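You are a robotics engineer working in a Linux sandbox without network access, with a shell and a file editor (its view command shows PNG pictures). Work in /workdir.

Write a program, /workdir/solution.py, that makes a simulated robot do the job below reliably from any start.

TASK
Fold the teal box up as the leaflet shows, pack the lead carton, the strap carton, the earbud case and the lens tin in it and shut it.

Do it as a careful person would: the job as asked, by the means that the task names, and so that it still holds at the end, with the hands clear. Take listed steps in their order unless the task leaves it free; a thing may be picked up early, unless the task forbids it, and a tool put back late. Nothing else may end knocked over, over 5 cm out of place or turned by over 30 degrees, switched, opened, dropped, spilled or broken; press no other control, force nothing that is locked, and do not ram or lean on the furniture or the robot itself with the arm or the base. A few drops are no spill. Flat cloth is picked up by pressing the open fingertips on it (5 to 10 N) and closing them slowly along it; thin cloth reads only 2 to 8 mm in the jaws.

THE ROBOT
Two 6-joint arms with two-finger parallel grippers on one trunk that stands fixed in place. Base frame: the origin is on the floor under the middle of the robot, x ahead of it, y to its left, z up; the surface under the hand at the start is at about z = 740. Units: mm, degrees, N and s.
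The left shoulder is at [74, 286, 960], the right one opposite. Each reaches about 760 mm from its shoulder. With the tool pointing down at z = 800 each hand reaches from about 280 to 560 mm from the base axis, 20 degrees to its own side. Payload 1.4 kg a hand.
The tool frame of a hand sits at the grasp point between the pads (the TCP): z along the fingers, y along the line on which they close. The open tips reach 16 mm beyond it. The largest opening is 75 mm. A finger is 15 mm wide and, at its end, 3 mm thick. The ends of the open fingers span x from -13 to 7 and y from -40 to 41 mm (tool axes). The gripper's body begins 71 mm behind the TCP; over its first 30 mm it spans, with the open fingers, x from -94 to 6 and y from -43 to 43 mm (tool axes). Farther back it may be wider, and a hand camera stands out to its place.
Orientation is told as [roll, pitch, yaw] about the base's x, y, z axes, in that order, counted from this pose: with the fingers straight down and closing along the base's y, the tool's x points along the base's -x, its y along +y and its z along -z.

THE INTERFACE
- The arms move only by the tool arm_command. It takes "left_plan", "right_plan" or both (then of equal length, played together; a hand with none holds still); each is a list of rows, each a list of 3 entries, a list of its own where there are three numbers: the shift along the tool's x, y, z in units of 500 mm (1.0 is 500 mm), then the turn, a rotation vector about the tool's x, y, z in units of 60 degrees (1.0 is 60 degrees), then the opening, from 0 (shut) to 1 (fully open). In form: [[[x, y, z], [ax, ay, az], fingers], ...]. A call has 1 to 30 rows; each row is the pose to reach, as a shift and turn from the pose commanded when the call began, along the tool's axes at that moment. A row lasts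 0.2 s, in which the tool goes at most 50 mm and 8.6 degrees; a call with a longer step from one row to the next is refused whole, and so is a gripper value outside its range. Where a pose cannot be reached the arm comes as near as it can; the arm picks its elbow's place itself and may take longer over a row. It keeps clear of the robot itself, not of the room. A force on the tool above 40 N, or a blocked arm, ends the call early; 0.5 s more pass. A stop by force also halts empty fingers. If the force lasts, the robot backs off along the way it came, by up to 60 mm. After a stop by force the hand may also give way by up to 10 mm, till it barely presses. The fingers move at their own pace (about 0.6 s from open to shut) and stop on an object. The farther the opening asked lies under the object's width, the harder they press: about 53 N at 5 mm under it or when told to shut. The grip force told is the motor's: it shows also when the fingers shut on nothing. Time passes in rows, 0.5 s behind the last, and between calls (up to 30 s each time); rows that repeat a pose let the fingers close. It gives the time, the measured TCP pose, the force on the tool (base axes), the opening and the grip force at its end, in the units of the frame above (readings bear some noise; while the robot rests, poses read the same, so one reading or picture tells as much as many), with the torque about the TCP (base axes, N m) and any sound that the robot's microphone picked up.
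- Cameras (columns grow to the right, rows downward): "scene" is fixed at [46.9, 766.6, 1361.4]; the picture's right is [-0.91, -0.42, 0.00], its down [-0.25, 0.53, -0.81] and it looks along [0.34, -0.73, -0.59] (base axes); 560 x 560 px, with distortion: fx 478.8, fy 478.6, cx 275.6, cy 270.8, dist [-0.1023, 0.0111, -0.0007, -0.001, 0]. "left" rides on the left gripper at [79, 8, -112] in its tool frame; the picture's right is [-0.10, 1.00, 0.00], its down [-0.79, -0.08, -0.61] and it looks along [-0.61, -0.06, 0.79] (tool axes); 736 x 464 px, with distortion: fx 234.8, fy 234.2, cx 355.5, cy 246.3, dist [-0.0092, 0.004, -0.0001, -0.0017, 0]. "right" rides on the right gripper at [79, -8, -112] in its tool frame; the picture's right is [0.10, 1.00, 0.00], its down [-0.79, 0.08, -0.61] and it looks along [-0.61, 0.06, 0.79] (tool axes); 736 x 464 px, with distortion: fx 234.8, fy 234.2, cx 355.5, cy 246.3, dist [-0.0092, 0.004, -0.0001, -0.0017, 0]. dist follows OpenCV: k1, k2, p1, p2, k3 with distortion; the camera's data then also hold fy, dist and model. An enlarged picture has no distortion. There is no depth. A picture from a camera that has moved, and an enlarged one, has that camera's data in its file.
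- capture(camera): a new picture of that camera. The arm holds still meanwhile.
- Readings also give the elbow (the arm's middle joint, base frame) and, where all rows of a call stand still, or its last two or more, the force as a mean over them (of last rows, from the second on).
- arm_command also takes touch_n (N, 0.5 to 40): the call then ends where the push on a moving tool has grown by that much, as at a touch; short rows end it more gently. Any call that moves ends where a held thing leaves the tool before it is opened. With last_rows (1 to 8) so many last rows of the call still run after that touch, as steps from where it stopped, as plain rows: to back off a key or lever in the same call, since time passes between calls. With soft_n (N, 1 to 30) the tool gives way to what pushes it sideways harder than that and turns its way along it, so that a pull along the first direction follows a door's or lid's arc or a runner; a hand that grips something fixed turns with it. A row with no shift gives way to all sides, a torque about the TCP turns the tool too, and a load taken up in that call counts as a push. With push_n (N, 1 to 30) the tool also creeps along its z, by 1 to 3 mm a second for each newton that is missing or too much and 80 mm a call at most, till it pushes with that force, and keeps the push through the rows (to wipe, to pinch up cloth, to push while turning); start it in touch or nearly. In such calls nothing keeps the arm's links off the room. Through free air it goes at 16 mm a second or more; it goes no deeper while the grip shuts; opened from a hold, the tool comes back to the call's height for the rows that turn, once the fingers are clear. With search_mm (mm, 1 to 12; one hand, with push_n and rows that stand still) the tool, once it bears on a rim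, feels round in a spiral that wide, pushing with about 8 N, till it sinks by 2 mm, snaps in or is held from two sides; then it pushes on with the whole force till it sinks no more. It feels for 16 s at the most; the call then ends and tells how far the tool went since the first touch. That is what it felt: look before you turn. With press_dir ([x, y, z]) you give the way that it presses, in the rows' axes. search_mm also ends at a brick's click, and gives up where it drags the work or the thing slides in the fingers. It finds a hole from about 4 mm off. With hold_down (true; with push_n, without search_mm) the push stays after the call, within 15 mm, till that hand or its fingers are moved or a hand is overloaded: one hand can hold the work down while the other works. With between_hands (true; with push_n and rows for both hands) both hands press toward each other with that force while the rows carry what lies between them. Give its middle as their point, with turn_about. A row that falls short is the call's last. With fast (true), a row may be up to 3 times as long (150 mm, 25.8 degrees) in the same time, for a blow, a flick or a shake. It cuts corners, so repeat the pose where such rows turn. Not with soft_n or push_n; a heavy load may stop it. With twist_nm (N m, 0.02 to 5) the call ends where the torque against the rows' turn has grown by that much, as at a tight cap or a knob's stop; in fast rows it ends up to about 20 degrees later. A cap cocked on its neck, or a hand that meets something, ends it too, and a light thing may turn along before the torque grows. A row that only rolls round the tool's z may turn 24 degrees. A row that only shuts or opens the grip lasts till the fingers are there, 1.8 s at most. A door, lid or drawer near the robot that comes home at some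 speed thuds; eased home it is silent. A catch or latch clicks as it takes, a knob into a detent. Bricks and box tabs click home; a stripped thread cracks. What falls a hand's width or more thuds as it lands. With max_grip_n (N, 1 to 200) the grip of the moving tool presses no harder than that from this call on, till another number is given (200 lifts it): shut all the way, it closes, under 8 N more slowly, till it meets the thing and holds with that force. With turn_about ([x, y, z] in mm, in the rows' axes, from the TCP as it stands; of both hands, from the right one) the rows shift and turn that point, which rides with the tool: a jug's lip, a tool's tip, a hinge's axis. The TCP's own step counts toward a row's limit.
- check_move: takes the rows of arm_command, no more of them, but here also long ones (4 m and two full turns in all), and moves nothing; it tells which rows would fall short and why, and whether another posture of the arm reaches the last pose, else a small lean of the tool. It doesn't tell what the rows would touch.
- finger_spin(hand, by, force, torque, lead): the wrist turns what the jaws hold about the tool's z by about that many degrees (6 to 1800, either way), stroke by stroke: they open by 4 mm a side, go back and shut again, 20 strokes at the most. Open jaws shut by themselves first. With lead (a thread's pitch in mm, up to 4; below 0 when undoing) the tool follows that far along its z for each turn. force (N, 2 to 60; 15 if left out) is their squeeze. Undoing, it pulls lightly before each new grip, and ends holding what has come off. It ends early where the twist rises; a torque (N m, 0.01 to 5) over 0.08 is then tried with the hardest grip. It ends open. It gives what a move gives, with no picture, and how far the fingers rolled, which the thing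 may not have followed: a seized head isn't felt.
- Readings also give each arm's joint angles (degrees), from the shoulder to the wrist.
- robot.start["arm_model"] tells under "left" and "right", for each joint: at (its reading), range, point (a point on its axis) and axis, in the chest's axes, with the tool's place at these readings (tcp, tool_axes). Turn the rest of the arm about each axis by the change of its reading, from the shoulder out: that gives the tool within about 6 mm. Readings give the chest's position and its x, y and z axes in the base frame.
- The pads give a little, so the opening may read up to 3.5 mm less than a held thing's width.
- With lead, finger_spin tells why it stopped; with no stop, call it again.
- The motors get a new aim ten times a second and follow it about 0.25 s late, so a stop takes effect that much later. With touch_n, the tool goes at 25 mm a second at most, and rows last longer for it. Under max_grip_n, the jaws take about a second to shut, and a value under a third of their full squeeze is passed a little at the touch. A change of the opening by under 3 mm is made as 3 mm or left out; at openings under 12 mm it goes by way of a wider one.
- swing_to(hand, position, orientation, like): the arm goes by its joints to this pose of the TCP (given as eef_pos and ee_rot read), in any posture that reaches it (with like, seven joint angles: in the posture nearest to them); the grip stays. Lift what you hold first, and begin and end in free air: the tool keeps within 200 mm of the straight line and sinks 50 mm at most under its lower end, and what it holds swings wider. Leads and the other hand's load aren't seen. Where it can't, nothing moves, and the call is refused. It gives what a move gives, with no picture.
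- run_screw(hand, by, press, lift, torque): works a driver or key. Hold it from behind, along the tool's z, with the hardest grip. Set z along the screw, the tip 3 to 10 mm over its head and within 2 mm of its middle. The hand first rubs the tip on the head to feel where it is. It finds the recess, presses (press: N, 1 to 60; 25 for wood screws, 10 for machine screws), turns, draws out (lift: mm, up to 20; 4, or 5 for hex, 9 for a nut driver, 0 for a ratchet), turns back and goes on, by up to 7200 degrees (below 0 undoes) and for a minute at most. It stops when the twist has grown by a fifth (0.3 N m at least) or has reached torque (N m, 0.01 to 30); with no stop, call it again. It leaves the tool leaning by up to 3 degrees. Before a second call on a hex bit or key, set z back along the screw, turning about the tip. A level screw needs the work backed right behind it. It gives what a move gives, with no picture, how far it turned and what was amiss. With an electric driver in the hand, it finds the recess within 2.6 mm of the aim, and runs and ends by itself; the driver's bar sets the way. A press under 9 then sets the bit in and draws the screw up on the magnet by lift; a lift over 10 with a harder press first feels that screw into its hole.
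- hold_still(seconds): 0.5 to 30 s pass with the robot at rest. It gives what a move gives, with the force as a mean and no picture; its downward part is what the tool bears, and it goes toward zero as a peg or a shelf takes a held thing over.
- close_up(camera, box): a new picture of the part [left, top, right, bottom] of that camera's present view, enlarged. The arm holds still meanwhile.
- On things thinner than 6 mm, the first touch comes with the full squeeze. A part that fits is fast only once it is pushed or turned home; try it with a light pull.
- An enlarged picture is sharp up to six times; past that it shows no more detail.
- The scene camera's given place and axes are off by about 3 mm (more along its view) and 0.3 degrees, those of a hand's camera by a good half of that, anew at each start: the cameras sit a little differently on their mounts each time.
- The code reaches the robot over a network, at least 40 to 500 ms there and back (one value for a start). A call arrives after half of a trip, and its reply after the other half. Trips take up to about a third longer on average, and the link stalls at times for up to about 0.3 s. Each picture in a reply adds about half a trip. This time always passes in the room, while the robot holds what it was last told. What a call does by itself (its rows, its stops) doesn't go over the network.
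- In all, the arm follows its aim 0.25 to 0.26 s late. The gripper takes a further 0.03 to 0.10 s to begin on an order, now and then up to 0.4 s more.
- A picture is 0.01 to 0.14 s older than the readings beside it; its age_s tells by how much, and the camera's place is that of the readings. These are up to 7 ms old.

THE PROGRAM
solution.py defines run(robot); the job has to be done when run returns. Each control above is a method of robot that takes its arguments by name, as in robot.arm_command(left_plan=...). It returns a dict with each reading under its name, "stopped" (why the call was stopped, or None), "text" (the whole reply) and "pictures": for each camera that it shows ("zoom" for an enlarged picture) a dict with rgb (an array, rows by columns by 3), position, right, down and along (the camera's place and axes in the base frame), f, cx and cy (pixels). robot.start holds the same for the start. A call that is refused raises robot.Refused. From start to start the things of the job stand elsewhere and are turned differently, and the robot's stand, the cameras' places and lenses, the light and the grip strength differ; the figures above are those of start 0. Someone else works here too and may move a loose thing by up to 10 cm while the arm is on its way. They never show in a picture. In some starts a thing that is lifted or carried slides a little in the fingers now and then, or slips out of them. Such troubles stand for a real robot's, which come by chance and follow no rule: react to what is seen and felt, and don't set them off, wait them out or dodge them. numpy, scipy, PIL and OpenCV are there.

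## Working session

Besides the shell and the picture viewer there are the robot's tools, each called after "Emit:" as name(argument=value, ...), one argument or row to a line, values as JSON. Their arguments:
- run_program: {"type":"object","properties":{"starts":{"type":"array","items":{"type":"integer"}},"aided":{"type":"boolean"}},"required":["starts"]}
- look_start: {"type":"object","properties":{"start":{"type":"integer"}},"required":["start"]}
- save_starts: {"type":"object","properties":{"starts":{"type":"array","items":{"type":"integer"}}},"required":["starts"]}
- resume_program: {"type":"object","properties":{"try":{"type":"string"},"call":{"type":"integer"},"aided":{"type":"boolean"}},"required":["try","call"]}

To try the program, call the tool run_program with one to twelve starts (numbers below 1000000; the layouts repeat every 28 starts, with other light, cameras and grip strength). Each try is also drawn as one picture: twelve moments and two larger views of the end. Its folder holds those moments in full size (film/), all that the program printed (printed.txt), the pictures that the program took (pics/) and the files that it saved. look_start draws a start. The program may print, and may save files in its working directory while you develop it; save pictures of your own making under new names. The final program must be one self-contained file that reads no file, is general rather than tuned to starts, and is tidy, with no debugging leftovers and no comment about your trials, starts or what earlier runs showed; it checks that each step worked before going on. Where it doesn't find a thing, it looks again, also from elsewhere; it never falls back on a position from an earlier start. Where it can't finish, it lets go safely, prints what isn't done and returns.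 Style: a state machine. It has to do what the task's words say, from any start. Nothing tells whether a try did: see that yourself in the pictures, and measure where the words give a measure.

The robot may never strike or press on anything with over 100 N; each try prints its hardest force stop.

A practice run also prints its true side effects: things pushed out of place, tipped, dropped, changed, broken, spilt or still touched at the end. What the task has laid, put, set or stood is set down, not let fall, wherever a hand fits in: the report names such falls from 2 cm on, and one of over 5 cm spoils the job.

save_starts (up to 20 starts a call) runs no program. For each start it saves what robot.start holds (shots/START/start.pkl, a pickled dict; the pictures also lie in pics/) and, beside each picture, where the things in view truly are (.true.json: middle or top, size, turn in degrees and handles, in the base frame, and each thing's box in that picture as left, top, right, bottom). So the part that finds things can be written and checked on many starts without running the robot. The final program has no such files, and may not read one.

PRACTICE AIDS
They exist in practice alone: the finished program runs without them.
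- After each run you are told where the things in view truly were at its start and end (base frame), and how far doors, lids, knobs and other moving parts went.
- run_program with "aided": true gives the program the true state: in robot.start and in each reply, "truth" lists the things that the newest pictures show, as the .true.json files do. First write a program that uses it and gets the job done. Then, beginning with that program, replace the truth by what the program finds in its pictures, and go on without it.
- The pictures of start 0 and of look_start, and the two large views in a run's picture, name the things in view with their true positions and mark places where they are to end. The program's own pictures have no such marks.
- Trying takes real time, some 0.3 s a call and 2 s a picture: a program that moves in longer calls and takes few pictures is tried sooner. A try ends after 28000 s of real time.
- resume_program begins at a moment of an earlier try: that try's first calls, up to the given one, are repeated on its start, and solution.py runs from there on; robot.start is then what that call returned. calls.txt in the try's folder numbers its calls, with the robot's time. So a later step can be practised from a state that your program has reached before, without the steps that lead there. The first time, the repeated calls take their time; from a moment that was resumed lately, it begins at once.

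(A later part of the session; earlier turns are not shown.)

```bash
cd /workdir && python3 dev/build.py && cp solution.py tmp/final_142.py && cp -r src tmp/src_142 && wc -l solution.py && diff <(cat tmp/final_133.py) solution.py
```

```text
undefined set()
2330 lines; longest 130 ; over 130: 0
2330 solution.py
581a582
> SPRUNG = {"top": 47, "inner": 65}       # a double wall that has come out of its slots
1106c1107,1108
<         self.angles = {**fits[-1].angles, **ears, **(LOCKED if fits[-1].angles["front"] > UPRIGHT else {})}
---
>         wall = LOCKED if fits[-1].angles["front"] > UPRIGHT else SPRUNG if self.angles["front"] > UPRIGHT else {}
>         self.angles = {**fits[-1].angles, **ears, **wall}
1632a1635,1647
> def roll_back(bench, arm, along):
>     """The same for a wall whose creases have set: the outer finger stands it up before the inner one bears on it."""
>     def behind(front, radius, tilt, gap, push, off=0.0):
>         tip = bench.panel("front", front=front)(along + V * (-76.7 - radius) - W * off)
>         return finger(tip, turn(U, tilt) @ leaning(NEAR, -10), -V, gap, V * push)
> 
>     first = behind(bench.angles["front"], 38, 38, 70, 0, 7)
>     bench.travel(arm, drawn_back(first, 50))
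>     bench.look(arm)
>     bench.move(arm, first)
>     bench.move(arm, behind(72, 38, 30, 62, 2), behind(90, 38, 20, 52, 3.5), behind(90, 26, 0, 38, 3.5), speed=5, spin=3)
> 
> 
1649c1664
<     bench.move(bench.right, astride_wall(22, 17.0), At(gap=26.0), At(), astride_wall(90, 26.0))
---
>     bench.move(bench.right, astride_wall(22, 17.0), At(gap=44.0), At(), astride_wall(90, 44.0))
1670,1671c1685,1686
<         roll_over(bench, arm, NEAR * 65)
<         bench.angles.update(front=55, top=20, inner=80)
---
>         (roll_over if bench.angles["top"] < 32 else roll_back)(bench, arm, NEAR * 65)
>         bench.angles.update(front=55, top=min(bench.angles["top"] + 14, SPRUNG["top"]), inner=80)
1705c1720,1721
<     bench.move(arm, at, at._replace(gap=40.0), At(), At(), drawn_back(at._replace(gap=40.0), 70))
---
>     """Let go so widely that the wall cannot wedge between the fingers, should it spring open."""
>     bench.move(arm, at, at._replace(gap=OPEN), At(), At(), drawn_back(at._replace(gap=OPEN), 70))
1756a1773
>     bench.pinches += 8      # tipping loosens the wall as much as that many holds
```

```bash
cd /workdir && timeout 560 python3 dev/mc.py 0 28 1.4 2>&1 | tail -40; cmp solution.py tmp/final_142.py && echo same
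```

```text
0 0 252 ok 
1 1 240 ok 
2 2 266 ok 
3 3 252 ok 
4 4 289 ok 
5 5 243 ok 
6 6 353 ok 
7 7 238 ok 
8 8 296 ok 
9 9 294 ok 
10 10 301 ok 
11 11 293 ok 
12 12 256 ok 
13 13 255 ok 
14 14 340 ok 
15 15 310 ok 
16 16 234 ok 
17 17 299 ok 
18 18 154 ok 
19 19 283 ok 
20 20 202 ok 
21 21 191 ok 
22 22 241 ok 
23 23 276 ok 
24 24 152 ok 
25 25 344 ok 
26 26 181 ok 
27 27 249 ok 
same
```

Emit:
run_program(
  starts=[137,141,142,143,144,145,146,147,148,149,150,151],
  aided=false,
)

```text
start 137: the program ran to its end; ended at 2305 s after 877 calls; force stops 0; side effects: none; picture: runs/142_start137/film.png
truly, at the start (base frame, mm): teal box middle [491.0, 51.0, 741.0], turned 2.0 degrees; lead carton middle [540.0, -238.0, 750.0], turned -154.0 degrees; teal box inside top [491.0, 53.0, 743.0], turned 2.0 degrees; strap carton middle [730.0, -163.0, 748.0], turned -172.0 degrees; earbud case middle [435.0, -252.0, 750.0], turned -78.0 degrees; lens tin middle [680.0, -246.0, 749.0], turned -39.0 degrees; teal box left side middle [368.0, 47.0, 741.0], turned to 0.0 degrees (shut 90.0, open 0.0); teal box left back ear middle [364.0, 150.0, 741.0], turned to 0.0 degrees (shut 90.0, open 0.0); teal box left front ear middle [371.0, -55.0, 741.0], turned to -0.0 degrees (shut 90.0, open 0.0); teal box left lid wing middle [372.0, 252.0, 741.0], turned to 0.0 degrees (shut 90.0, open 0.0); teal box back wall middle [487.0, 154.0, 741.0], turned to -0.0 degrees (shut 90.0, open 0.0); teal box inner wall middle [496.0, -112.0, 741.0], turned to -0.0 degrees (shut 90.0, open 0.0); teal box front wall middle [494.0, -52.0, 741.0], turned to -0.0 degrees (shut 90.0, open 0.0); teal box lid middle [484.0, 252.0, 741.0], turned to 0.0 degrees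 (shut 90.0, open 0.0); teal box wall top middle [495.0, -82.0, 741.0], turned to -0.0 degrees (shut 90.0, open 0.0); teal box right side middle [614.0, 55.0, 741.0], turned to 0.0 degrees (shut 90.0, open 0.0)
truly, at the end (base frame, mm): teal box middle [423.0, -27.0, 741.0], turned 3.0 degrees; lead carton middle [470.0, -51.0, 753.0], turned -178.0 degrees; teal box inside top [423.0, -26.0, 743.0], turned 3.0 degrees; strap carton middle [387.0, -60.0, 751.0], turned -178.0 degrees; earbud case middle [378.0, -1.0, 753.0], turned -180.0 degrees
truly, parts that move: teal box left side turns from 90 (shut) to 0 (open) degrees: 0 at the start, 0 to 161.1 on the way, 89.7 at the end; teal box left back ear turns from 90 (shut) to 0 (open) degrees: 0 at the start, -71.2 to 152.1 on the way, 89.5 at the end; teal box left front ear turns from 90 (shut) to 0 (open) degrees: -0 at the start, -71 to 151.4 on the way, 89.6 at the end; teal box left lid wing turns from 90 (shut) to 0 (open) degrees: 0 at the start, 0 to 151.1 on the way, 88.7 at the end; teal box back wall turns from 90 (shut) to 0 (open) degrees: -0 at the start, -7.7 to 90.5 on the way, 87.7 at the end; teal box inner wall turns from 90 (shut) to 0 (open) degrees: -0 at the start, -0.1 to 133.4 on the way, 94.7 at the end; teal box front wall turns from 90 (shut) to 0 (open) degrees: -0 at the start, -2.8 to 90.6 on the way, 89.5 at the end; teal box lid turns from 90 (shut) to 0 (open) degrees: 0 at the start, -0.8 to 94.9 on the way, 94.9 at the end
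The box is folded, packed and shut.

start 141: the program ran to its end; ended at 2139 s after 776 calls; force stops 1, the hardest at 40 N; side effects: none; picture: runs/142_start141/film.png
truly, at the start (base frame, mm): teal box middle [479.0, 168.0, 742.0], turned 34.0 degrees; lead carton middle [446.0, -254.0, 750.0], turned -37.0 degrees; teal box inside top [478.0, 170.0, 743.0], turned 34.0 degrees; strap carton middle [332.0, -99.0, 748.0], turned 152.0 degrees; earbud case middle [475.0, -332.0, 750.0], turned 178.0 degrees; lens tin middle [476.0, -134.0, 749.0], turned 157.0 degrees; teal box left side middle [376.0, 100.0, 742.0], turned to -0.0 degrees (shut 90.0, open 0.0); teal box left back ear middle [319.0, 185.0, 742.0], turned to -0.0 degrees (shut 90.0, open 0.0); teal box left front ear middle [434.0, 15.0, 742.0], turned to -0.0 degrees (shut 90.0, open 0.0); teal box left lid wing middle [271.0, 275.0, 741.0], turned to 0.0 degrees (shut 90.0, open 0.0); teal box back wall middle [421.0, 254.0, 742.0], turned to -0.1 degrees (shut 90.0, open 0.0); yellow lead middle [387.0, -485.0, 742.0]; teal box front wall middle [536.0, 82.0, 742.0], turned to 0.0 degrees (shut 90.0, open 0.0); teal box lid middle [366.0, 335.0, 741.0], turned to 0.1 degrees (shut 90.0, open 0.0); teal box wall top middle [553.0, 58.0, 742.0], turned to -0.0 degrees (shut 90.0, open 0.0); teal box inner wall middle [569.0, 33.0, 742.0], turned to 0.0 degrees (shut 90.0, open 0.0)
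truly, at the end (base frame, mm): teal box middle [376.0, -10.0, 780.0], turned -3.0 degrees; lead carton middle [446.0, -254.0, 750.0], turned -37.0 degrees; teal box inside top [376.0, -8.0, 780.0], turned -3.0 degrees; strap carton middle [292.0, -240.0, 748.0], turned -179.0 degrees; earbud case middle [475.0, -332.0, 750.0], turned 178.0 degrees; lens tin middle [285.0, -304.0, 749.0], turned -113.0 degrees
truly, parts that move: teal box left side turns from 90 (shut) to 0 (open) degrees: -0 at the start, -0 to 149.2 on the way, 89.1 at the end; teal box left back ear turns from 90 (shut) to 0 (open) degrees: -0 at the start, -30.8 to 150.6 on the way, 87.6 at the end; teal box left front ear turns from 90 (shut) to 0 (open) degrees: -0 at the start, -30.4 to 151.3 on the way, 89.6 at the end; teal box left lid wing turns from 90 (shut) to 0 (open) degrees: 0 at the start, 0 to 0.2 on the way, 0.2 at the end; teal box back wall turns from 90 (shut) to 0 (open) degrees: -0.1 at the start, -3.6 to 78.3 on the way, 30.9 at the end; teal box front wall turns from 90 (shut) to 0 (open) degrees: 0 at the start, -1.4 to 90.9 on the way, 89.5 at the end; teal box lid turns from 90 (shut) to 0 (open) degrees: 0.1 at the start, -0.9 to 2.6 on the way, -0.9 at the end; teal box wall top turns from 90 (shut) to 0 (open) degrees: -0 at the start, -0.2 to 87.7 on the way, 85.7 at the end
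Trouble in 'fold the near side wall': a move ended early: stopped in row 19 (left hand): the force on the tool passed its limit at 40 N (the readings are from after the stop); the commanded pose is now the measured one.
Trouble in 'lock the front wall': the inner wall has not come in over the ears.
Trouble in 'raise the back wall': the right hand does not see the box as expected.
Trouble after 'raise the back wall': the box is not to be seen.
Trouble in 'raise the back wall': the right hand does not see the box as expected.
Trouble after 'raise the back wall': the box is not to be seen.
Trouble in 'raise the back wall': the right hand does not see the box as expected.
Trouble after 'raise the back wall': the box is not to be seen.
Trouble in 'raise the back wall': the right hand does not see the box as expected.
Trouble after 'raise the back wall': the box is not to be seen.
Trouble in 'raise the back wall': the right hand does not see the box as expected.
Trouble after 'raise the back wall': the box is not to be seen.
Trouble in 'raise the back wall': the right hand does not see the box as expected.
Trouble after 'raise the back wall': the box is not to be seen.
Trouble in 'raise the back wall': the right hand does not see the box as expected.
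Trouble after 'raise the back wall': the box is not to be seen.
Trouble in 'raise the back wall': the right hand does not see the box as expected.
Trouble after 'raise the back wall': the box is not to be seen.
Not done: raise the back wall, fold the near wing, fold the far wing, fold the flap, pack the things, shut the lid.

start 142: the program ran to its end; ended at 2442 s after 961 calls; force stops 0; side effects: none; picture: runs/142_start142/film.png
truly, at the start (base frame, mm): teal box middle [443.0, 135.0, 741.0], turned 21.0 degrees; lead carton middle [640.0, -77.0, 750.0], turned 171.0 degrees; teal box inside top [442.0, 136.0, 743.0], turned 21.0 degrees; strap carton middle [488.0, -340.0, 748.0], turned 154.0 degrees; earbud case middle [401.0, -159.0, 750.0], turned -165.0 degrees; lens tin middle [538.0, -107.0, 749.0], turned 85.0 degrees; teal box left side middle [328.0, 90.0, 741.0], turned to 0.0 degrees (shut 90.0, open 0.0); teal box left back ear middle [291.0, 185.0, 741.0], turned to 0.0 degrees (shut 90.0, open 0.0); teal box left front ear middle [365.0, -6.0, 741.0], turned to -0.0 degrees (shut 90.0, open 0.0); teal box back wall middle [405.0, 231.0, 741.0], turned to -0.0 degrees (shut 90.0, open 0.0); teal box left lid wing middle [264.0, 284.0, 741.0], turned to 0.0 degrees (shut 90.0, open 0.0); teal box front wall middle [480.0, 39.0, 741.0], turned to -0.0 degrees (shut 90.0, open 0.0); teal box lid middle [369.0, 322.0, 741.0], turned to -0.0 degrees (shut 90.0, open 0.0); teal box wall top middle [491.0, 11.0, 741.0], turned to -0.0 degrees (shut 90.0, open 0.0); teal box inner wall middle [502.0, -17.0, 741.0], turned to -0.0 degrees (shut 90.0, open 0.0); teal box right side middle [557.0, 180.0, 741.0], turned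 to 0.0 degrees (shut 90.0, open 0.0)
truly, at the end (base frame, mm): teal box middle [427.0, -35.0, 741.0], turned 0.0 degrees
truly, parts that move: teal box left side turns from 90 (shut) to 0 (open) degrees: 0 at the start, 0 to 151.8 on the way, 89.7 at the end; teal box left back ear turns from 90 (shut) to 0 (open) degrees: 0 at the start, -40.1 to 149.8 on the way, 89.6 at the end; teal box left front ear turns from 90 (shut) to 0 (open) degrees: -0 at the start, -39.8 to 151.5 on the way, 89.6 at the end; teal box back wall turns from 90 (shut) to 0 (open) degrees: -0 at the start, -2.1 to 90.5 on the way, 87.8 at the end; teal box left lid wing turns from 90 (shut) to 0 (open) degrees: 0 at the start, 0 to 151.3 on the way, 88.9 at the end; teal box front wall turns from 90 (shut) to 0 (open) degrees: -0 at the start, -1.3 to 90.6 on the way, 89.5 at the end; teal box lid turns from 90 (shut) to 0 (open) degrees: -0 at the start, -0.7 to 94.9 on the way, 94.9 at the end; teal box wall top turns from 90 (shut) to 0 (open) degrees: -0 at the start, -0.2 to 88.5 on the way, 85.7 at the end
Trouble in 'pack the things': the strap carton is no longer where it was.
Trouble in 'shut the lid': the lid does not come to the right height.
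The box is folded, packed and shut.

start 143: the program ran to its end; ended at 3098 s after 1067 calls; force stops 0; side effects: order box on the floor; order strap on the floor; order lead on the floor; order buds on the floor; picture: runs/142_start143/film.png
truly, at the start (base frame, mm): teal box middle [432.0, 239.0, 741.0], turned 16.0 degrees; lead carton middle [380.0, -137.0, 750.0], turned -63.0 degrees; teal box inside top [431.0, 240.0, 743.0], turned 16.0 degrees; strap carton middle [336.0, -39.0, 748.0], turned 165.0 degrees; earbud case middle [280.0, 82.0, 750.0], turned 9.0 degrees; lens tin middle [660.0, -38.0, 749.0], turned -95.0 degrees; teal box left side middle [313.0, 205.0, 741.0], turned to 0.0 degrees (shut 90.0, open 0.0); teal box left front ear middle [341.0, 107.0, 741.0], turned to -0.0 degrees (shut 90.0, open 0.0); teal box left back ear middle [285.0, 304.0, 741.0], turned to 0.0 degrees (shut 90.0, open 0.0); teal box front wall middle [460.0, 140.0, 741.0], turned to -0.0 degrees (shut 90.0, open 0.0); teal box back wall middle [403.0, 338.0, 741.0], turned to -0.0 degrees (shut 90.0, open 0.0); teal box wall top middle [468.0, 111.0, 741.0], turned to -0.0 degrees (shut 90.0, open 0.0); teal box inner wall middle [476.0, 83.0, 741.0], turned to -0.0 degrees (shut 90.0, open 0.0); yellow lead middle [387.0, -335.0, 742.0]; teal box right side middle [550.0, 273.0, 741.0], turned to 0.0 degrees (shut 90.0, open 0.0); teal box left lid wing middle [268.0, 405.0, 741.0], turned to 0.0 degrees (shut 90.0, open 0.0)
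truly, at the end (base frame, mm): lead carton middle [118.0, -285.0, 10.0], turned 91.0 degrees; strap carton middle [223.0, -212.0, 8.0], turned -12.0 degrees; earbud case middle [161.0, -231.0, 19.0], turned -110.0 degrees; lens tin middle [272.0, -282.0, 749.0], turned 96.0 degrees
truly, parts that move: teal box left side turns from 90 (shut) to 0 (open) degrees: 0 at the start, 0 to 158.7 on the way, 89.7 at the end; teal box left front ear turns from 90 (shut) to 0 (open) degrees: -0 at the start, -69 to 150.8 on the way, 89.6 at the end; teal box left back ear turns from 90 (shut) to 0 (open) degrees: 0 at the start, -68.9 to 151.9 on the way, 89.1 at the end; teal box front wall turns from 90 (shut) to 0 (open) degrees: -0 at the start, -1.2 to 90.6 on the way, 89.5 at the end; teal box back wall turns from 90 (shut) to 0 (open) degrees: -0 at the start, -45.2 to 90.5 on the way, -31.7 at the end; teal box wall top turns from 90 (shut) to 0 (open) degrees: -0 at the start, -0.2 to 89.7 on the way, 86.3 at the end; teal box inner wall turns from 90 (shut) to 0 (open) degrees: -0 at the start, -0 to 135 on the way, 93.2 at the end; teal box right side turns from 90 (shut) to 0 (open) degrees: 0 at the start, 0 to 149.4 on the way, 91.4 at the end
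Trouble in 'fold the near side wall': a move ended early: right hand out of reach, approached as far as the arm can: row 5 (row 5: the arm would meet the robot's body; short by 4.0 mm and 0.0 degrees).
Trouble in 'pack the things': the right hand does not see the box as expected.
Trouble in 'pack the things': the lens tin is no longer where it was.
Trouble in 'pack the things': the right hand does not see the box as expected.
Trouble after 'pack the things': the box is not to be seen.
Trouble in 'pack the things': the right hand does not see the box as expected.
Trouble after 'pack the things': the box is not to be seen.
Trouble in 'pack the things': the right hand does not see the box as expected.
Trouble after 'pack the things': the box is not to be seen.
Trouble in 'pack the things': the right hand does not see the box as expected.
Trouble after 'pack the things': the box is not to be seen.
Trouble in 'pack the things': the right hand does not see the box as expected.
Trouble after 'pack the things': the box is not to be seen.
Trouble in 'pack the things': the right hand does not see the box as expected.
Trouble after 'pack the things': the box is not to be seen.
Not done: pack the things, shut the lid.

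start 144: the program ran to its end; ended at 2173 s after 842 calls; force stops 0; side effects: none; picture: runs/142_start144/film.png
truly, at the start (base frame, mm): teal box middle [455.0, 130.0, 741.0], turned 7.0 degrees; lead carton middle [529.0, -162.0, 750.0], turned -53.0 degrees; teal box inside top [455.0, 132.0, 743.0], turned 7.0 degrees; strap carton middle [489.0, -53.0, 751.0], turned -91.0 degrees; earbud case middle [391.0, -218.0, 750.0], turned -175.0 degrees; lens tin middle [615.0, -84.0, 749.0], turned 29.0 degrees; teal box left side middle [333.0, 114.0, 741.0], turned to 0.0 degrees (shut 90.0, open 0.0); teal box left front ear middle [346.0, 13.0, 741.0], turned to -0.0 degrees (shut 90.0, open 0.0); teal box left back ear middle [320.0, 216.0, 741.0], turned to 0.0 degrees (shut 90.0, open 0.0); teal box inner wall middle [476.0, -31.0, 741.0], turned to 0.0 degrees (shut 90.0, open 0.0); teal box front wall middle [468.0, 28.0, 741.0], turned to -0.0 degrees (shut 90.0, open 0.0); teal box wall top middle [472.0, -2.0, 741.0], turned to -0.0 degrees (shut 90.0, open 0.0); teal box back wall middle [442.0, 232.0, 741.0], turned to 0.0 degrees (shut 90.0, open 0.0); teal box left lid wing middle [318.0, 319.0, 741.0], turned to 0.0 degrees (shut 90.0, open 0.0); yellow lead middle [437.0, -435.0, 742.0]; teal box lid middle [429.0, 330.0, 741.0], turned to 0.0 degrees (shut 90.0, open 0.0)
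truly, at the end (base frame, mm): teal box middle [414.0, -45.0, 741.0], turned 0.0 degrees; lead carton middle [457.0, -73.0, 753.0], turned 179.0 degrees; teal box inside top [414.0, -44.0, 743.0], turned 0.0 degrees; strap carton middle [373.0, -74.0, 751.0], turned -179.0 degrees; earbud case middle [372.0, -17.0, 753.0], turned 179.0 degrees; lens tin middle [457.0, -11.0, 752.0], turned 163.0 degrees
truly, parts that move: teal box left side turns from 90 (shut) to 0 (open) degrees: 0 at the start, 0 to 149.4 on the way, 89.8 at the end; teal box left front ear turns from 90 (shut) to 0 (open) degrees: -0 at the start, -31.2 to 151.1 on the way, 89.6 at the end; teal box left back ear turns from 90 (shut) to 0 (open) degrees: 0 at the start, -31.6 to 150.4 on the way, 89.5 at the end; teal box inner wall turns from 90 (shut) to 0 (open) degrees: 0 at the start, 0 to 125.2 on the way, 94.7 at the end; teal box front wall turns from 90 (shut) to 0 (open) degrees: -0 at the start, -1.9 to 90.6 on the way, 89.5 at the end; teal box wall top turns from 90 (shut) to 0 (open) degrees: -0 at the start, -0.2 to 87.7 on the way, 84.6 at the end; teal box back wall turns from 90 (shut) to 0 (open) degrees: 0 at the start, -1.3 to 90.5 on the way, 87.7 at the end; teal box left lid wing turns from 90 (shut) to 0 (open) degrees: 0 at the start, 0 to 150.8 on the way, 88.6 at the end
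The box is folded, packed and shut.

start 145: the program ran to its end; ended at 2364 s after 887 calls; force stops 0; side effects: none; picture: runs/142_start145/film.png
truly, at the start (base frame, mm): teal box middle [412.0, 183.0, 742.0], turned -2.0 degrees; lead carton middle [335.0, -237.0, 750.0], turned 164.0 degrees; teal box inside top [412.0, 184.0, 743.0], turned -2.0 degrees; strap carton middle [438.0, -128.0, 748.0], turned 73.0 degrees; earbud case middle [516.0, -91.0, 750.0], turned -104.0 degrees; lens tin middle [583.0, -99.0, 749.0], turned 95.0 degrees; teal box left front ear middle [286.0, 83.0, 742.0], turned to -0.0 degrees (shut 90.0, open 0.0); teal box left side middle [288.0, 186.0, 742.0], turned to -0.0 degrees (shut 90.0, open 0.0); teal box front wall middle [409.0, 79.0, 742.0], turned to 0.0 degrees (shut 90.0, open 0.0); teal box wall top middle [408.0, 49.0, 742.0], turned to -0.0 degrees (shut 90.0, open 0.0); teal box inner wall middle [407.0, 20.0, 742.0], turned to 0.0 degrees (shut 90.0, open 0.0); yellow lead middle [387.0, -385.0, 742.0]; teal box left back ear middle [291.0, 288.0, 742.0], turned to -0.0 degrees (shut 90.0, open 0.0); small yellow plug middle [507.0, -361.0, 744.0], turned -90.0 degrees; teal box back wall middle [414.0, 286.0, 742.0], turned to -0.1 degrees (shut 90.0, open 0.0); teal box right front ear middle [532.0, 77.0, 742.0], turned to -0.0 degrees (shut 90.0, open 0.0)
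truly, at the end (base frame, mm): teal box middle [425.0, -52.0, 741.0], turned -1.0 degrees; lead carton middle [462.0, -81.0, 753.0], turned 180.0 degrees; teal box inside top [425.0, -50.0, 743.0], turned -1.0 degrees; strap carton middle [384.0, -84.0, 751.0], turned -1.0 degrees; earbud case middle [388.0, -25.0, 753.0], turned 177.0 degrees; lens tin middle [470.0, -21.0, 752.0], turned -171.0 degrees
truly, parts that move: teal box left front ear turns from 90 (shut) to 0 (open) degrees: -0 at the start, -36.8 to 151 on the way, 89.6 at the end; teal box left side turns from 90 (shut) to 0 (open) degrees: -0 at the start, -0 to 150.9 on the way, 89.7 at the end; teal box front wall turns from 90 (shut) to 0 (open) degrees: 0 at the start, -3.2 to 90.6 on the way, 89.5 at the end; teal box wall top turns from 90 (shut) to 0 (open) degrees: -0 at the start, -0.2 to 88.7 on the way, 85.9 at the end; teal box inner wall turns from 90 (shut) to 0 (open) degrees: 0 at the start, -0.1 to 123.9 on the way, 93.3 at the end; teal box left back ear turns from 90 (shut) to 0 (open) degrees: -0 at the start, -37.1 to 150.5 on the way, 89.5 at the end; teal box back wall turns from 90 (shut) to 0 (open) degrees: -0.1 at the start, -1.1 to 90.5 on the way, 87.8 at the end; teal box right front ear turns from 90 (shut) to 0 (open) degrees: -0 at the start, -77.1 to 151.9 on the way, 89.6 at the end
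Trouble in 'lock the front wall': the inner wall has not come in over the ears.
The box is folded, packed and shut.

start 146: the program ran to its end; ended at 2713 s after 904 calls; force stops 0; side effects: none; picture: runs/142_start146/film.png
truly, at the start (base frame, mm): teal box middle [526.0, 80.0, 741.0], turned 18.0 degrees; lead carton middle [549.0, -358.0, 750.0], turned 5.0 degrees; teal box inside top [525.0, 81.0, 743.0], turned 18.0 degrees; strap carton middle [432.0, -143.0, 748.0], turned -178.0 degrees; earbud case middle [495.0, -219.0, 750.0], turned 13.0 degrees; lens tin middle [621.0, -219.0, 749.0], turned 92.0 degrees; teal box left back ear middle [378.0, 140.0, 741.0], turned to 0.0 degrees (shut 90.0, open 0.0); teal box left side middle [409.0, 42.0, 741.0], turned to 0.0 degrees (shut 90.0, open 0.0); teal box left lid wing middle [357.0, 240.0, 741.0], turned to 0.0 degrees (shut 90.0, open 0.0); teal box left front ear middle [440.0, -55.0, 741.0], turned to -0.0 degrees (shut 90.0, open 0.0); teal box back wall middle [495.0, 178.0, 741.0], turned to -0.0 degrees (shut 90.0, open 0.0); teal box lid middle [465.0, 272.0, 741.0], turned to 0.0 degrees (shut 90.0, open 0.0); teal box inner wall middle [576.0, -75.0, 741.0], turned to -0.0 degrees (shut 90.0, open 0.0); teal box wall top middle [567.0, -47.0, 741.0], turned to -0.0 degrees (shut 90.0, open 0.0); teal box front wall middle [557.0, -19.0, 741.0], turned to -0.0 degrees (shut 90.0, open 0.0); teal box lid flap middle [436.0, 361.0, 741.0], turned to 0.0 degrees (shut 90.0, open 0.0)
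truly, at the end (base frame, mm): teal box middle [422.0, -36.0, 741.0], turned 0.0 degrees; lead carton middle [467.0, -61.0, 753.0], turned -1.0 degrees; teal box inside top [422.0, -34.0, 743.0], turned 0.0 degrees; strap carton middle [375.0, -65.0, 751.0], turned -179.0 degrees; earbud case middle [380.0, -6.0, 753.0], turned 0.0 degrees; lens tin middle [469.0, -1.0, 752.0], turned -176.0 degrees
truly, parts that move: teal box left back ear turns from 90 (shut) to 0 (open) degrees: 0 at the start, -40.3 to 151.2 on the way, 89.5 at the end; teal box left side turns from 90 (shut) to 0 (open) degrees: 0 at the start, 0 to 151.8 on the way, 89.7 at the end; teal box left lid wing turns from 90 (shut) to 0 (open) degrees: 0 at the start, 0 to 151.8 on the way, 89 at the end; teal box left front ear turns from 90 (shut) to 0 (open) degrees: -0 at the start, -40 to 151.5 on the way, 89.6 at the end; teal box back wall turns from 90 (shut) to 0 (open) degrees: -0 at the start, -12.1 to 90.5 on the way, 87.8 at the end; teal box lid turns from 90 (shut) to 0 (open) degrees: 0 at the start, -1 to 94.9 on the way, 94.9 at the end; teal box inner wall turns from 90 (shut) to 0 (open) degrees: -0 at the start, -0.1 to 125.5 on the way, 93.7 at the end; teal box wall top turns from 90 (shut) to 0 (open) degrees: -0 at the start, -0.2 to 89.4 on the way, 85.6 at the end
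Trouble in 'fold the near side wall': the strap carton is no longer where it was.
The box is folded, packed and shut.

start 147: the program ran to its end; ended at 2180 s after 850 calls; force stops 0; side effects: none; picture: runs/142_start147/film.png
truly, at the start (base frame, mm): teal box middle [505.0, 202.0, 742.0], turned -168.0 degrees; lead carton middle [400.0, -324.0, 750.0], turned 105.0 degrees; teal box inside top [505.0, 200.0, 743.0], turned -168.0 degrees; strap carton middle [344.0, -96.0, 748.0], turned 17.0 degrees; earbud case middle [523.0, -173.0, 750.0], turned 165.0 degrees; lens tin middle [412.0, -215.0, 749.0], turned 24.0 degrees; teal box right back ear middle [405.0, 77.0, 742.0], turned to -0.0 degrees (shut 90.0, open 0.0); teal box right side middle [384.0, 177.0, 742.0], turned to -0.0 degrees (shut 90.0, open 0.0); teal box right lid wing middle [436.0, -21.0, 741.0], turned to -0.0 degrees (shut 90.0, open 0.0); teal box right front ear middle [364.0, 278.0, 742.0], turned to -0.0 degrees (shut 90.0, open 0.0); teal box back wall middle [526.0, 101.0, 742.0], turned to -0.1 degrees (shut 90.0, open 0.0); teal box lid middle [545.0, 5.0, 741.0], turned to 0.1 degrees (shut 90.0, open 0.0); teal box front wall middle [484.0, 303.0, 742.0], turned to 0.0 degrees (shut 90.0, open 0.0); teal box wall top middle [478.0, 332.0, 742.0], turned to -0.0 degrees (shut 90.0, open 0.0); teal box lid flap middle [564.0, -87.0, 741.0], turned to -0.0 degrees (shut 90.0, open 0.0); teal box inner wall middle [473.0, 361.0, 742.0], turned to 0.0 degrees (shut 90.0, open 0.0)
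truly, at the end (base frame, mm): teal box middle [433.0, -47.0, 741.0], turned 2.0 degrees; lead carton middle [484.0, -74.0, 753.0], turned 3.0 degrees; teal box inside top [433.0, -45.0, 743.0], turned 2.0 degrees; strap carton middle [387.0, -81.0, 751.0], turned 3.0 degrees; earbud case middle [390.0, -22.0, 753.0], turned -178.0 degrees; lens tin middle [477.0, -14.0, 752.0], turned -151.0 degrees
truly, parts that move: teal box right back ear turns from 90 (shut) to 0 (open) degrees: -0 at the start, -30.3 to 151.3 on the way, 89.5 at the end; teal box right side turns from 90 (shut) to 0 (open) degrees: -0 at the start, -0 to 149 on the way, 89.7 at the end; teal box right lid wing turns from 90 (shut) to 0 (open) degrees: -0 at the start, -2.4 to 150.3 on the way, 88.4 at the end; teal box right front ear turns from 90 (shut) to 0 (open) degrees: -0 at the start, -29.9 to 151.1 on the way, 89.6 at the end; teal box back wall turns from 90 (shut) to 0 (open) degrees: -0.1 at the start, -4.3 to 90.5 on the way, 87.7 at the end; teal box lid turns from 90 (shut) to 0 (open) degrees: 0.1 at the start, -0.9 to 94.9 on the way, 94.9 at the end; teal box front wall turns from 90 (shut) to 0 (open) degrees: 0 at the start, -1.4 to 90.6 on the way, 89.5 at the end; teal box wall top turns from 90 (shut) to 0 (open) degrees: -0 at the start, -0.1 to 87.2 on the way, 84.3 at the end
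The box is folded, packed and shut.

start 148: the program ran to its end; ended at 2742 s after 979 calls; force stops 0; side effects: none; picture: runs/142_start148/film.png
truly, at the start (base frame, mm): teal box middle [489.0, 246.0, 741.0], turned 3.0 degrees; lead carton middle [560.0, -9.0, 750.0], turned -21.0 degrees; teal box inside top [489.0, 248.0, 743.0], turned 3.0 degrees; strap carton middle [444.0, -24.0, 748.0], turned 129.0 degrees; earbud case middle [376.0, -189.0, 750.0], turned -145.0 degrees; lens tin middle [471.0, -222.0, 749.0], turned 22.0 degrees; teal box left front ear middle [371.0, 137.0, 741.0], turned to -0.0 degrees (shut 90.0, open 0.0); teal box left side middle [366.0, 240.0, 741.0], turned to 0.0 degrees (shut 90.0, open 0.0); teal box front wall middle [494.0, 143.0, 741.0], turned to -0.0 degrees (shut 90.0, open 0.0); teal box wall top middle [495.0, 113.0, 741.0], turned to -0.0 degrees (shut 90.0, open 0.0); teal box left back ear middle [361.0, 342.0, 741.0], turned to 0.0 degrees (shut 90.0, open 0.0); teal box inner wall middle [497.0, 84.0, 741.0], turned to -0.0 degrees (shut 90.0, open 0.0); teal box back wall middle [484.0, 349.0, 741.0], turned to -0.0 degrees (shut 90.0, open 0.0); teal box left lid wing middle [366.0, 445.0, 741.0], turned to 0.0 degrees (shut 90.0, open 0.0); teal box right front ear middle [617.0, 150.0, 741.0], turned to -0.0 degrees (shut 90.0, open 0.0); teal box right side middle [612.0, 252.0, 741.0], turned to 0.0 degrees (shut 90.0, open 0.0)
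truly, at the end (base frame, mm): teal box middle [421.0, -34.0, 741.0], turned 2.0 degrees; lead carton middle [465.0, -59.0, 753.0], turned 3.0 degrees; teal box inside top [420.0, -32.0, 743.0], turned 2.0 degrees; strap carton middle [378.0, -67.0, 751.0], turned 3.0 degrees; earbud case middle [382.0, -7.0, 753.0], turned -178.0 degrees; lens tin middle [462.0, 0.0, 752.0], turned 112.0 degrees
truly, parts that move: teal box left front ear turns from 90 (shut) to 0 (open) degrees: -0 at the start, -47.9 to 151.4 on the way, 89.6 at the end; teal box left side turns from 90 (shut) to 0 (open) degrees: 0 at the start, 0 to 154.1 on the way, 89.7 at the end; teal box front wall turns from 90 (shut) to 0 (open) degrees: -0 at the start, -3.6 to 90.6 on the way, 89.5 at the end; teal box wall top turns from 90 (shut) to 0 (open) degrees: -0 at the start, -0 to 87.7 on the way, 84.8 at the end; teal box left back ear turns from 90 (shut) to 0 (open) degrees: 0 at the start, -48.2 to 151.4 on the way, 89.5 at the end; teal box inner wall turns from 90 (shut) to 0 (open) degrees: -0 at the start, -0.1 to 133.5 on the way, 94.4 at the end; teal box back wall turns from 90 (shut) to 0 (open) degrees: -0 at the start, -1.3 to 90.5 on the way, 87.8 at the end; teal box left lid wing turns from 90 (shut) to 0 (open) degrees: 0 at the start, 0 to 150.7 on the way, 88.6 at the end
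Trouble in 'fold the far side wall': the left hand has not got the card between its pads.
Trouble in 'fold the flap': the left hand has not got the card between its pads.
The box is folded, packed and shut.

start 149: the program ran to its end; ended at 2309 s after 796 calls; force stops 0; side effects: none; picture: runs/142_start149/film.png
truly, at the start (base frame, mm): teal box middle [458.0, 20.0, 742.0], turned 14.0 degrees; lead carton middle [567.0, -281.0, 750.0], turned 11.0 degrees; teal box inside top [458.0, 22.0, 743.0], turned 14.0 degrees; strap carton middle [431.0, -235.0, 748.0], turned -114.0 degrees; earbud case middle [673.0, -199.0, 750.0], turned 43.0 degrees; lens tin middle [368.0, -323.0, 749.0], turned -74.0 degrees; teal box left back ear middle [314.0, 90.0, 742.0], turned to -0.0 degrees (shut 90.0, open 0.0); teal box left side middle [339.0, -10.0, 742.0], turned to -0.0 degrees (shut 90.0, open 0.0); teal box left lid wing middle [300.0, 191.0, 741.0], turned to 0.0 degrees (shut 90.0, open 0.0); teal box left front ear middle [364.0, -109.0, 742.0], turned to -0.0 degrees (shut 90.0, open 0.0); teal box back wall middle [433.0, 120.0, 742.0], turned to -0.1 degrees (shut 90.0, open 0.0); teal box lid middle [410.0, 215.0, 741.0], turned to 0.1 degrees (shut 90.0, open 0.0); teal box inner wall middle [497.0, -138.0, 742.0], turned to 0.0 degrees (shut 90.0, open 0.0); teal box wall top middle [490.0, -109.0, 742.0], turned to -0.0 degrees (shut 90.0, open 0.0); teal box front wall middle [483.0, -80.0, 742.0], turned to 0.0 degrees (shut 90.0, open 0.0); teal box lid flap middle [387.0, 306.0, 741.0], turned to -0.0 degrees (shut 90.0, open 0.0)
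truly, at the end (base frame, mm): teal box middle [423.0, -45.0, 741.0], turned 1.0 degrees; lead carton middle [464.0, -72.0, 753.0], turned 1.0 degrees; teal box inside top [423.0, -43.0, 743.0], turned 1.0 degrees; strap carton middle [383.0, -75.0, 751.0], turned -179.0 degrees; earbud case middle [388.0, -18.0, 753.0], turned 2.0 degrees; lens tin middle [465.0, -12.0, 752.0], turned 20.0 degrees
truly, parts that move: teal box left back ear turns from 90 (shut) to 0 (open) degrees: -0 at the start, -40.7 to 151 on the way, 89.5 at the end; teal box left side turns from 90 (shut) to 0 (open) degrees: -0 at the start, -0 to 151.9 on the way, 89.7 at the end; teal box left lid wing turns from 90 (shut) to 0 (open) degrees: 0 at the start, 0 to 150.9 on the way, 88.7 at the end; teal box left front ear turns from 90 (shut) to 0 (open) degrees: -0 at the start, -40.4 to 151.4 on the way, 89.6 at the end; teal box back wall turns from 90 (shut) to 0 (open) degrees: -0.1 at the start, -3.1 to 90.5 on the way, 87.8 at the end; teal box lid turns from 90 (shut) to 0 (open) degrees: 0.1 at the start, -0.7 to 94.9 on the way, 94.9 at the end; teal box inner wall turns from 90 (shut) to 0 (open) degrees: 0 at the start, 0 to 124.3 on the way, 94.5 at the end; teal box wall top turns from 90 (shut) to 0 (open) degrees: -0 at the start, -0.2 to 87.7 on the way, 84.8 at the end
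The box is folded, packed and shut.

start 150: the program ran to its end; ended at 2174 s after 804 calls; force stops 0; side effects: none; picture: runs/142_start150/film.png
truly, at the start (base frame, mm): teal box middle [523.0, 106.0, 741.0], turned 16.0 degrees; lead carton middle [466.0, -158.0, 750.0], turned 32.0 degrees; teal box inside top [522.0, 107.0, 743.0], turned 16.0 degrees; strap carton middle [382.0, -235.0, 748.0], turned 3.0 degrees; earbud case middle [596.0, -134.0, 750.0], turned 117.0 degrees; lens tin middle [556.0, -216.0, 749.0], turned -125.0 degrees; teal box left side middle [404.0, 72.0, 741.0], turned to 0.0 degrees (shut 90.0, open 0.0); teal box left back ear middle [376.0, 171.0, 741.0], turned to 0.0 degrees (shut 90.0, open 0.0); teal box left front ear middle [433.0, -27.0, 741.0], turned to -0.0 degrees (shut 90.0, open 0.0); teal box left lid wing middle [359.0, 272.0, 741.0], turned to 0.0 degrees (shut 90.0, open 0.0); yellow lead middle [437.0, -435.0, 742.0]; teal box back wall middle [494.0, 205.0, 741.0], turned to -0.0 degrees (shut 90.0, open 0.0); teal box front wall middle [551.0, 6.0, 741.0], turned to -0.0 degrees (shut 90.0, open 0.0); teal box lid middle [468.0, 299.0, 741.0], turned to 0.0 degrees (shut 90.0, open 0.0); teal box wall top middle [559.0, -22.0, 741.0], turned to -0.0 degrees (shut 90.0, open 0.0); teal box inner wall middle [567.0, -51.0, 741.0], turned to -0.0 degrees (shut 90.0, open 0.0)
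truly, at the end (base frame, mm): teal box middle [433.0, -38.0, 741.0], turned 1.0 degrees; lead carton middle [479.0, -65.0, 753.0], turned 1.0 degrees; teal box inside top [433.0, -36.0, 743.0], turned 1.0 degrees; strap carton middle [394.0, -69.0, 751.0], turned 0.0 degrees; earbud case middle [392.0, -13.0, 753.0], turned -179.0 degrees; lens tin middle [474.0, -4.0, 752.0], turned -10.0 degrees
truly, parts that move: teal box left side turns from 90 (shut) to 0 (open) degrees: 0 at the start, 0 to 151.2 on the way, 89.7 at the end; teal box left back ear turns from 90 (shut) to 0 (open) degrees: 0 at the start, -38.1 to 151.4 on the way, 89.5 at the end; teal box left front ear turns from 90 (shut) to 0 (open) degrees: -0 at the start, -37.8 to 151.4 on the way, 89.6 at the end; teal box left lid wing turns from 90 (shut) to 0 (open) degrees: 0 at the start, 0 to 150.9 on the way, 88.6 at the end; teal box back wall turns from 90 (shut) to 0 (open) degrees: -0 at the start, -1.7 to 90.5 on the way, 87.8 at the end; teal box front wall turns from 90 (shut) to 0 (open) degrees: -0 at the start, -2 to 90.6 on the way, 89.5 at the end; teal box lid turns from 90 (shut) to 0 (open) degrees: 0 at the start, -1 to 94.9 on the way, 94.9 at the end; teal box wall top turns from 90 (shut) to 0 (open) degrees: -0 at the start, -0.9 to 87.5 on the way, 85 at the end
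The box is folded, packed and shut.

start 151: the program ran to its end; ended at 2784 s after 972 calls; force stops 0; side effects: none; picture: runs/142_start151/film.png
truly, at the start (base frame, mm): teal box middle [506.0, 214.0, 742.0], turned -18.0 degrees; lead carton middle [659.0, -133.0, 750.0], turned 50.0 degrees; teal box inside top [507.0, 216.0, 743.0], turned -18.0 degrees; strap carton middle [431.0, -84.0, 748.0], turned 88.0 degrees; earbud case middle [538.0, -169.0, 750.0], turned -142.0 degrees; lens tin middle [537.0, -90.0, 749.0], turned 98.0 degrees; teal box left front ear middle [357.0, 155.0, 742.0], turned to -0.0 degrees (shut 90.0, open 0.0); teal box left side middle [389.0, 253.0, 742.0], turned to -0.0 degrees (shut 90.0, open 0.0); teal box front wall middle [474.0, 116.0, 742.0], turned to 0.0 degrees (shut 90.0, open 0.0); teal box wall top middle [465.0, 88.0, 742.0], turned to -0.0 degrees (shut 90.0, open 0.0); teal box inner wall middle [455.0, 60.0, 742.0], turned to 0.0 degrees (shut 90.0, open 0.0); teal box left back ear middle [421.0, 350.0, 742.0], turned to -0.0 degrees (shut 90.0, open 0.0); teal box back wall middle [538.0, 312.0, 742.0], turned to -0.1 degrees (shut 90.0, open 0.0); yellow lead middle [437.0, -435.0, 742.0]; teal box right front ear middle [591.0, 78.0, 742.0], turned to -0.0 degrees (shut 90.0, open 0.0); teal box right side middle [623.0, 176.0, 742.0], turned to -0.0 degrees (shut 90.0, open 0.0)
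truly, at the end (base frame, mm): teal box middle [420.0, -54.0, 741.0], turned 0.0 degrees; lead carton middle [464.0, -81.0, 753.0], turned 0.0 degrees; teal box inside top [420.0, -52.0, 743.0], turned 0.0 degrees; strap carton middle [376.0, -86.0, 751.0], turned 0.0 degrees; earbud case middle [382.0, -26.0, 753.0], turned -180.0 degrees; lens tin middle [464.0, -20.0, 752.0], turned -108.0 degrees
truly, parts that move: teal box left front ear turns from 90 (shut) to 0 (open) degrees: -0 at the start, -75.7 to 150.6 on the way, 89.6 at the end; teal box left side turns from 90 (shut) to 0 (open) degrees: -0 at the start, -0 to 160.3 on the way, 89.8 at the end; teal box front wall turns from 90 (shut) to 0 (open) degrees: 0 at the start, -3.9 to 90.6 on the way, 89.5 at the end; teal box wall top turns from 90 (shut) to 0 (open) degrees: -0 at the start, -0.2 to 87 on the way, 84.1 at the end; teal box inner wall turns from 90 (shut) to 0 (open) degrees: 0 at the start, 0 to 133.1 on the way, 95.1 at the end; teal box left back ear turns from 90 (shut) to 0 (open) degrees: -0 at the start, -75.7 to 151.5 on the way, 89.5 at the end; teal box back wall turns from 90 (shut) to 0 (open) degrees: -0.1 at the start, -11.8 to 90.5 on the way, 87.8 at the end; teal box right front ear turns from 90 (shut) to 0 (open) degrees: -0 at the start, -36.9 to 152 on the way, 89.6 at the end
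Trouble in 'fold the near side wall': the earbud case is no longer where it was.
The box is folded, packed and shut.
```

```bash
cd /workdir && ls runs/142_start143/ runs/142_start143/film | head -40; ls runs/142_start143/pics | wc -l; cat dev/pics.py; cat src/h_job.py
```

```text
runs/142_start143/:
calls.txt
film
film.png
pics
printed.txt
solution.py

runs/142_start143/film:
00_0s.png
01_93s.png
02_407s.png
03_713s.png
04_944s.png
05_1185s.png
06_1582s.png
07_1864s.png
08_2070s.png
09_2549s.png
10_2928s.png
11_3098s.png
462
"""python3 dev/pics.py run start first last [step] : contact sheet of the program's own pictures"""
import sys,glob,cv2,numpy as np,os
d=f'/workdir/runs/{int(sys.argv[1]):03d}_start{sys.argv[2]}/pics/'; fs=sorted(f for f in os.listdir(d) if f.endswith('png') and not f.startswith('000'))
fs=[f for f in fs if int(sys.argv[3])<=int(f.split('_')[0])<=int(sys.argv[4])][::int(sys.argv[5]) if len(sys.argv)>5 else 1]
H=int(os.environ.get('H',390)); ims=[]
for f in fs[:12]:
    im=((cv2.imread(d+f)/255.)**.8*255).astype(np.uint8); im=cv2.resize(im,(int(im.shape[1]*H/im.shape[0]),H),interpolation=cv2.INTER_AREA); cv2.putText(im,f,(4,16),0,.55,(0,255,255),2); ims.append(im)
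rows=[[]]
for im in ims:
    if sum(i.shape[1] for i in rows[-1])+im.shape[1]>1600: rows.append([])
    rows[-1].append(im)
rows=[np.hstack(r) for r in rows]; W=max(r.shape[1] for r in rows)
cv2.imwrite('/workdir/tmp/a.png',np.vstack([np.pad(r,((0,0),(0,W-r.shape[1]),(0,0))) for r in rows])); print(len(fs))


# -------------------------------------------------------- the state machine

def look_round(bench):
    """Find the box and the table's near edge."""
    bench.calibrate()
    bench.locate()
    table = bench.scene.from_above(Frame.on_table(500, 150, 0), (400, 350))
    covered = table(bench.scene.tints()["wood"] | (bench.scene.teal > 0.25)).mean(0)
    bench.edge = 100 + np.argmax(covered > 0.35)
    note("edge", bench.edge)


AT_FRONT = pointing_at(vec(24, -70, 30), (38, 30, 22), 150)
AT_LID = pointing_at(vec(24, -10, 30), (38, 30, 22), 165)
AT_BOX = pointing_at(vec(10, -40, 30), (30, 22), 200)

# What a state does, how its work is told to be done, the hinges to measure after it and from where,
# and the states that it builds on.
State = namedtuple("State", "action done ranges views needs", defaults=({}, (), ()))
LID = {"front": (44, 94), "back": (10, 70), "lid": (-6, 34)}
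WINGS = ("left wing", "right wing")
TRAY = ["lock the front wall", "raise the back wall"]


def beyond(name, angle):
    return lambda bench: bench.angles[name] > angle


def side_state(name):
    return State(lambda bench: fold_side(bench, name), beyond(name, STANDS),
                 {name: (0, 120), **dict.fromkeys(ears_of(name), (-80, 15))}, from_above(name))


def ear_state(name):
    return State(lambda bench: fold_ear(bench, name), beyond(name, STANDS - 4),
                 {name: EAR, PANELS[name].parent: (56, 104)}, from_above(name))


def wing_state(name):
    return State(lambda bench: fold_wing(bench, name), beyond(name, STANDS), {**LID, name: (-10, 110)}, AT_LID, TRAY)


STATES = {
    "find the box": State(look_round, lambda bench: bench.edge is not None),
    "turn the box round": State(turn_round, lambda bench: not turning(bench), {"right side": (0, 100)}, from_above("right side")),
    "fold the near side wall": side_state("left side"),
    "fold the far side wall": side_state("right side"),
    "turn the near back ear in": ear_state("left back ear"),
    "turn the far back ear in": ear_state("right back ear"),
    "turn the near front ear in": ear_state("left front ear"),
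    "turn the far front ear in": ear_state("right front ear"),
    "fold the front wall": State(raise_front, beyond("front", 27), {"front": (0, 70), "inner": (-10, 70)}, AT_FRONT),
    "lock the front wall": State(lock_front, lambda bench: bench.angles["front"] > UPRIGHT and bench.arms.clicks >= 2,
                                 {"front": (20, 94), "inner": (0, 140)}, AT_FRONT),
    "crease the back wall": State(crease_back, beyond("back", 20), {**LID, "back": (0, 60)}, AT_LID, TRAY[:1]),
    "raise the back wall": State(raise_back, lambda bench: bench.back_set and bench.angles["back"] > 25, LID, AT_LID,
                                 [TRAY[0], "crease the back wall"]),
    "fold the near wing": wing_state("left wing"),
    "fold the far wing": wing_state("right wing"),
    "fold the flap": State(fold_flap, beyond("flap", 38), {**LID, "flap": (-10, 90)}, AT_LID, TRAY),
    "pack the things": State(pack, lambda bench: len(bench.packed) == len(THINGS), LID, AT_LID, TRAY[:1]),
    "shut the lid": State(shut, lambda bench: bench.angles["back"] + bench.angles["lid"] > 174,
                          {"back": (10, 92), "lid": (-10, 100), "flap": (10, 90), **dict.fromkeys(WINGS, (40, 104))},
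                          AT_BOX, TRAY + ["fold the near wing", "fold the far wing", "fold the flap"]),
}
TRIES = 8


def following(bench, name):
    """The first state from this one on that is not done, or else one that it builds on and that has come undone."""
    def first_undone(names):
        return next((other for other in names if not STATES[other].done(bench)), None)

    name = first_undone(list(STATES)[list(STATES).index(name):])
    while name and first_undone(STATES[name].needs):
        name = first_undone(STATES[name].needs)
    return name


def carry_out(bench, name):
    """Go from state to state. Each ends with the hands clear and with a look at what it has done."""
    tries = Counter()
    while name and tries[name] < TRIES:
        tries[name] += 1
        try:
            try:
                STATES[name].action(bench)
                bench.park(bench.left, bench.right)
            except SETBACKS as trouble:
                print(f"Trouble in '{name}': {trouble}.")
                bench.let_all_go()
            bench.examine(STATES[name].ranges, STATES[name].views)
            name = following(bench, name)
        except SETBACKS as trouble:
            print(f"Trouble after '{name}': {trouble}.")
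            bench.let_all_go()
    if name:
        names = list(STATES)
        print("Not done: " + ", ".join(names[names.index(name):]) + ".")
    else:
        print("The box is folded, packed and shut.")


def run(robot):
    carry_out(Bench(robot), "find the box")
```

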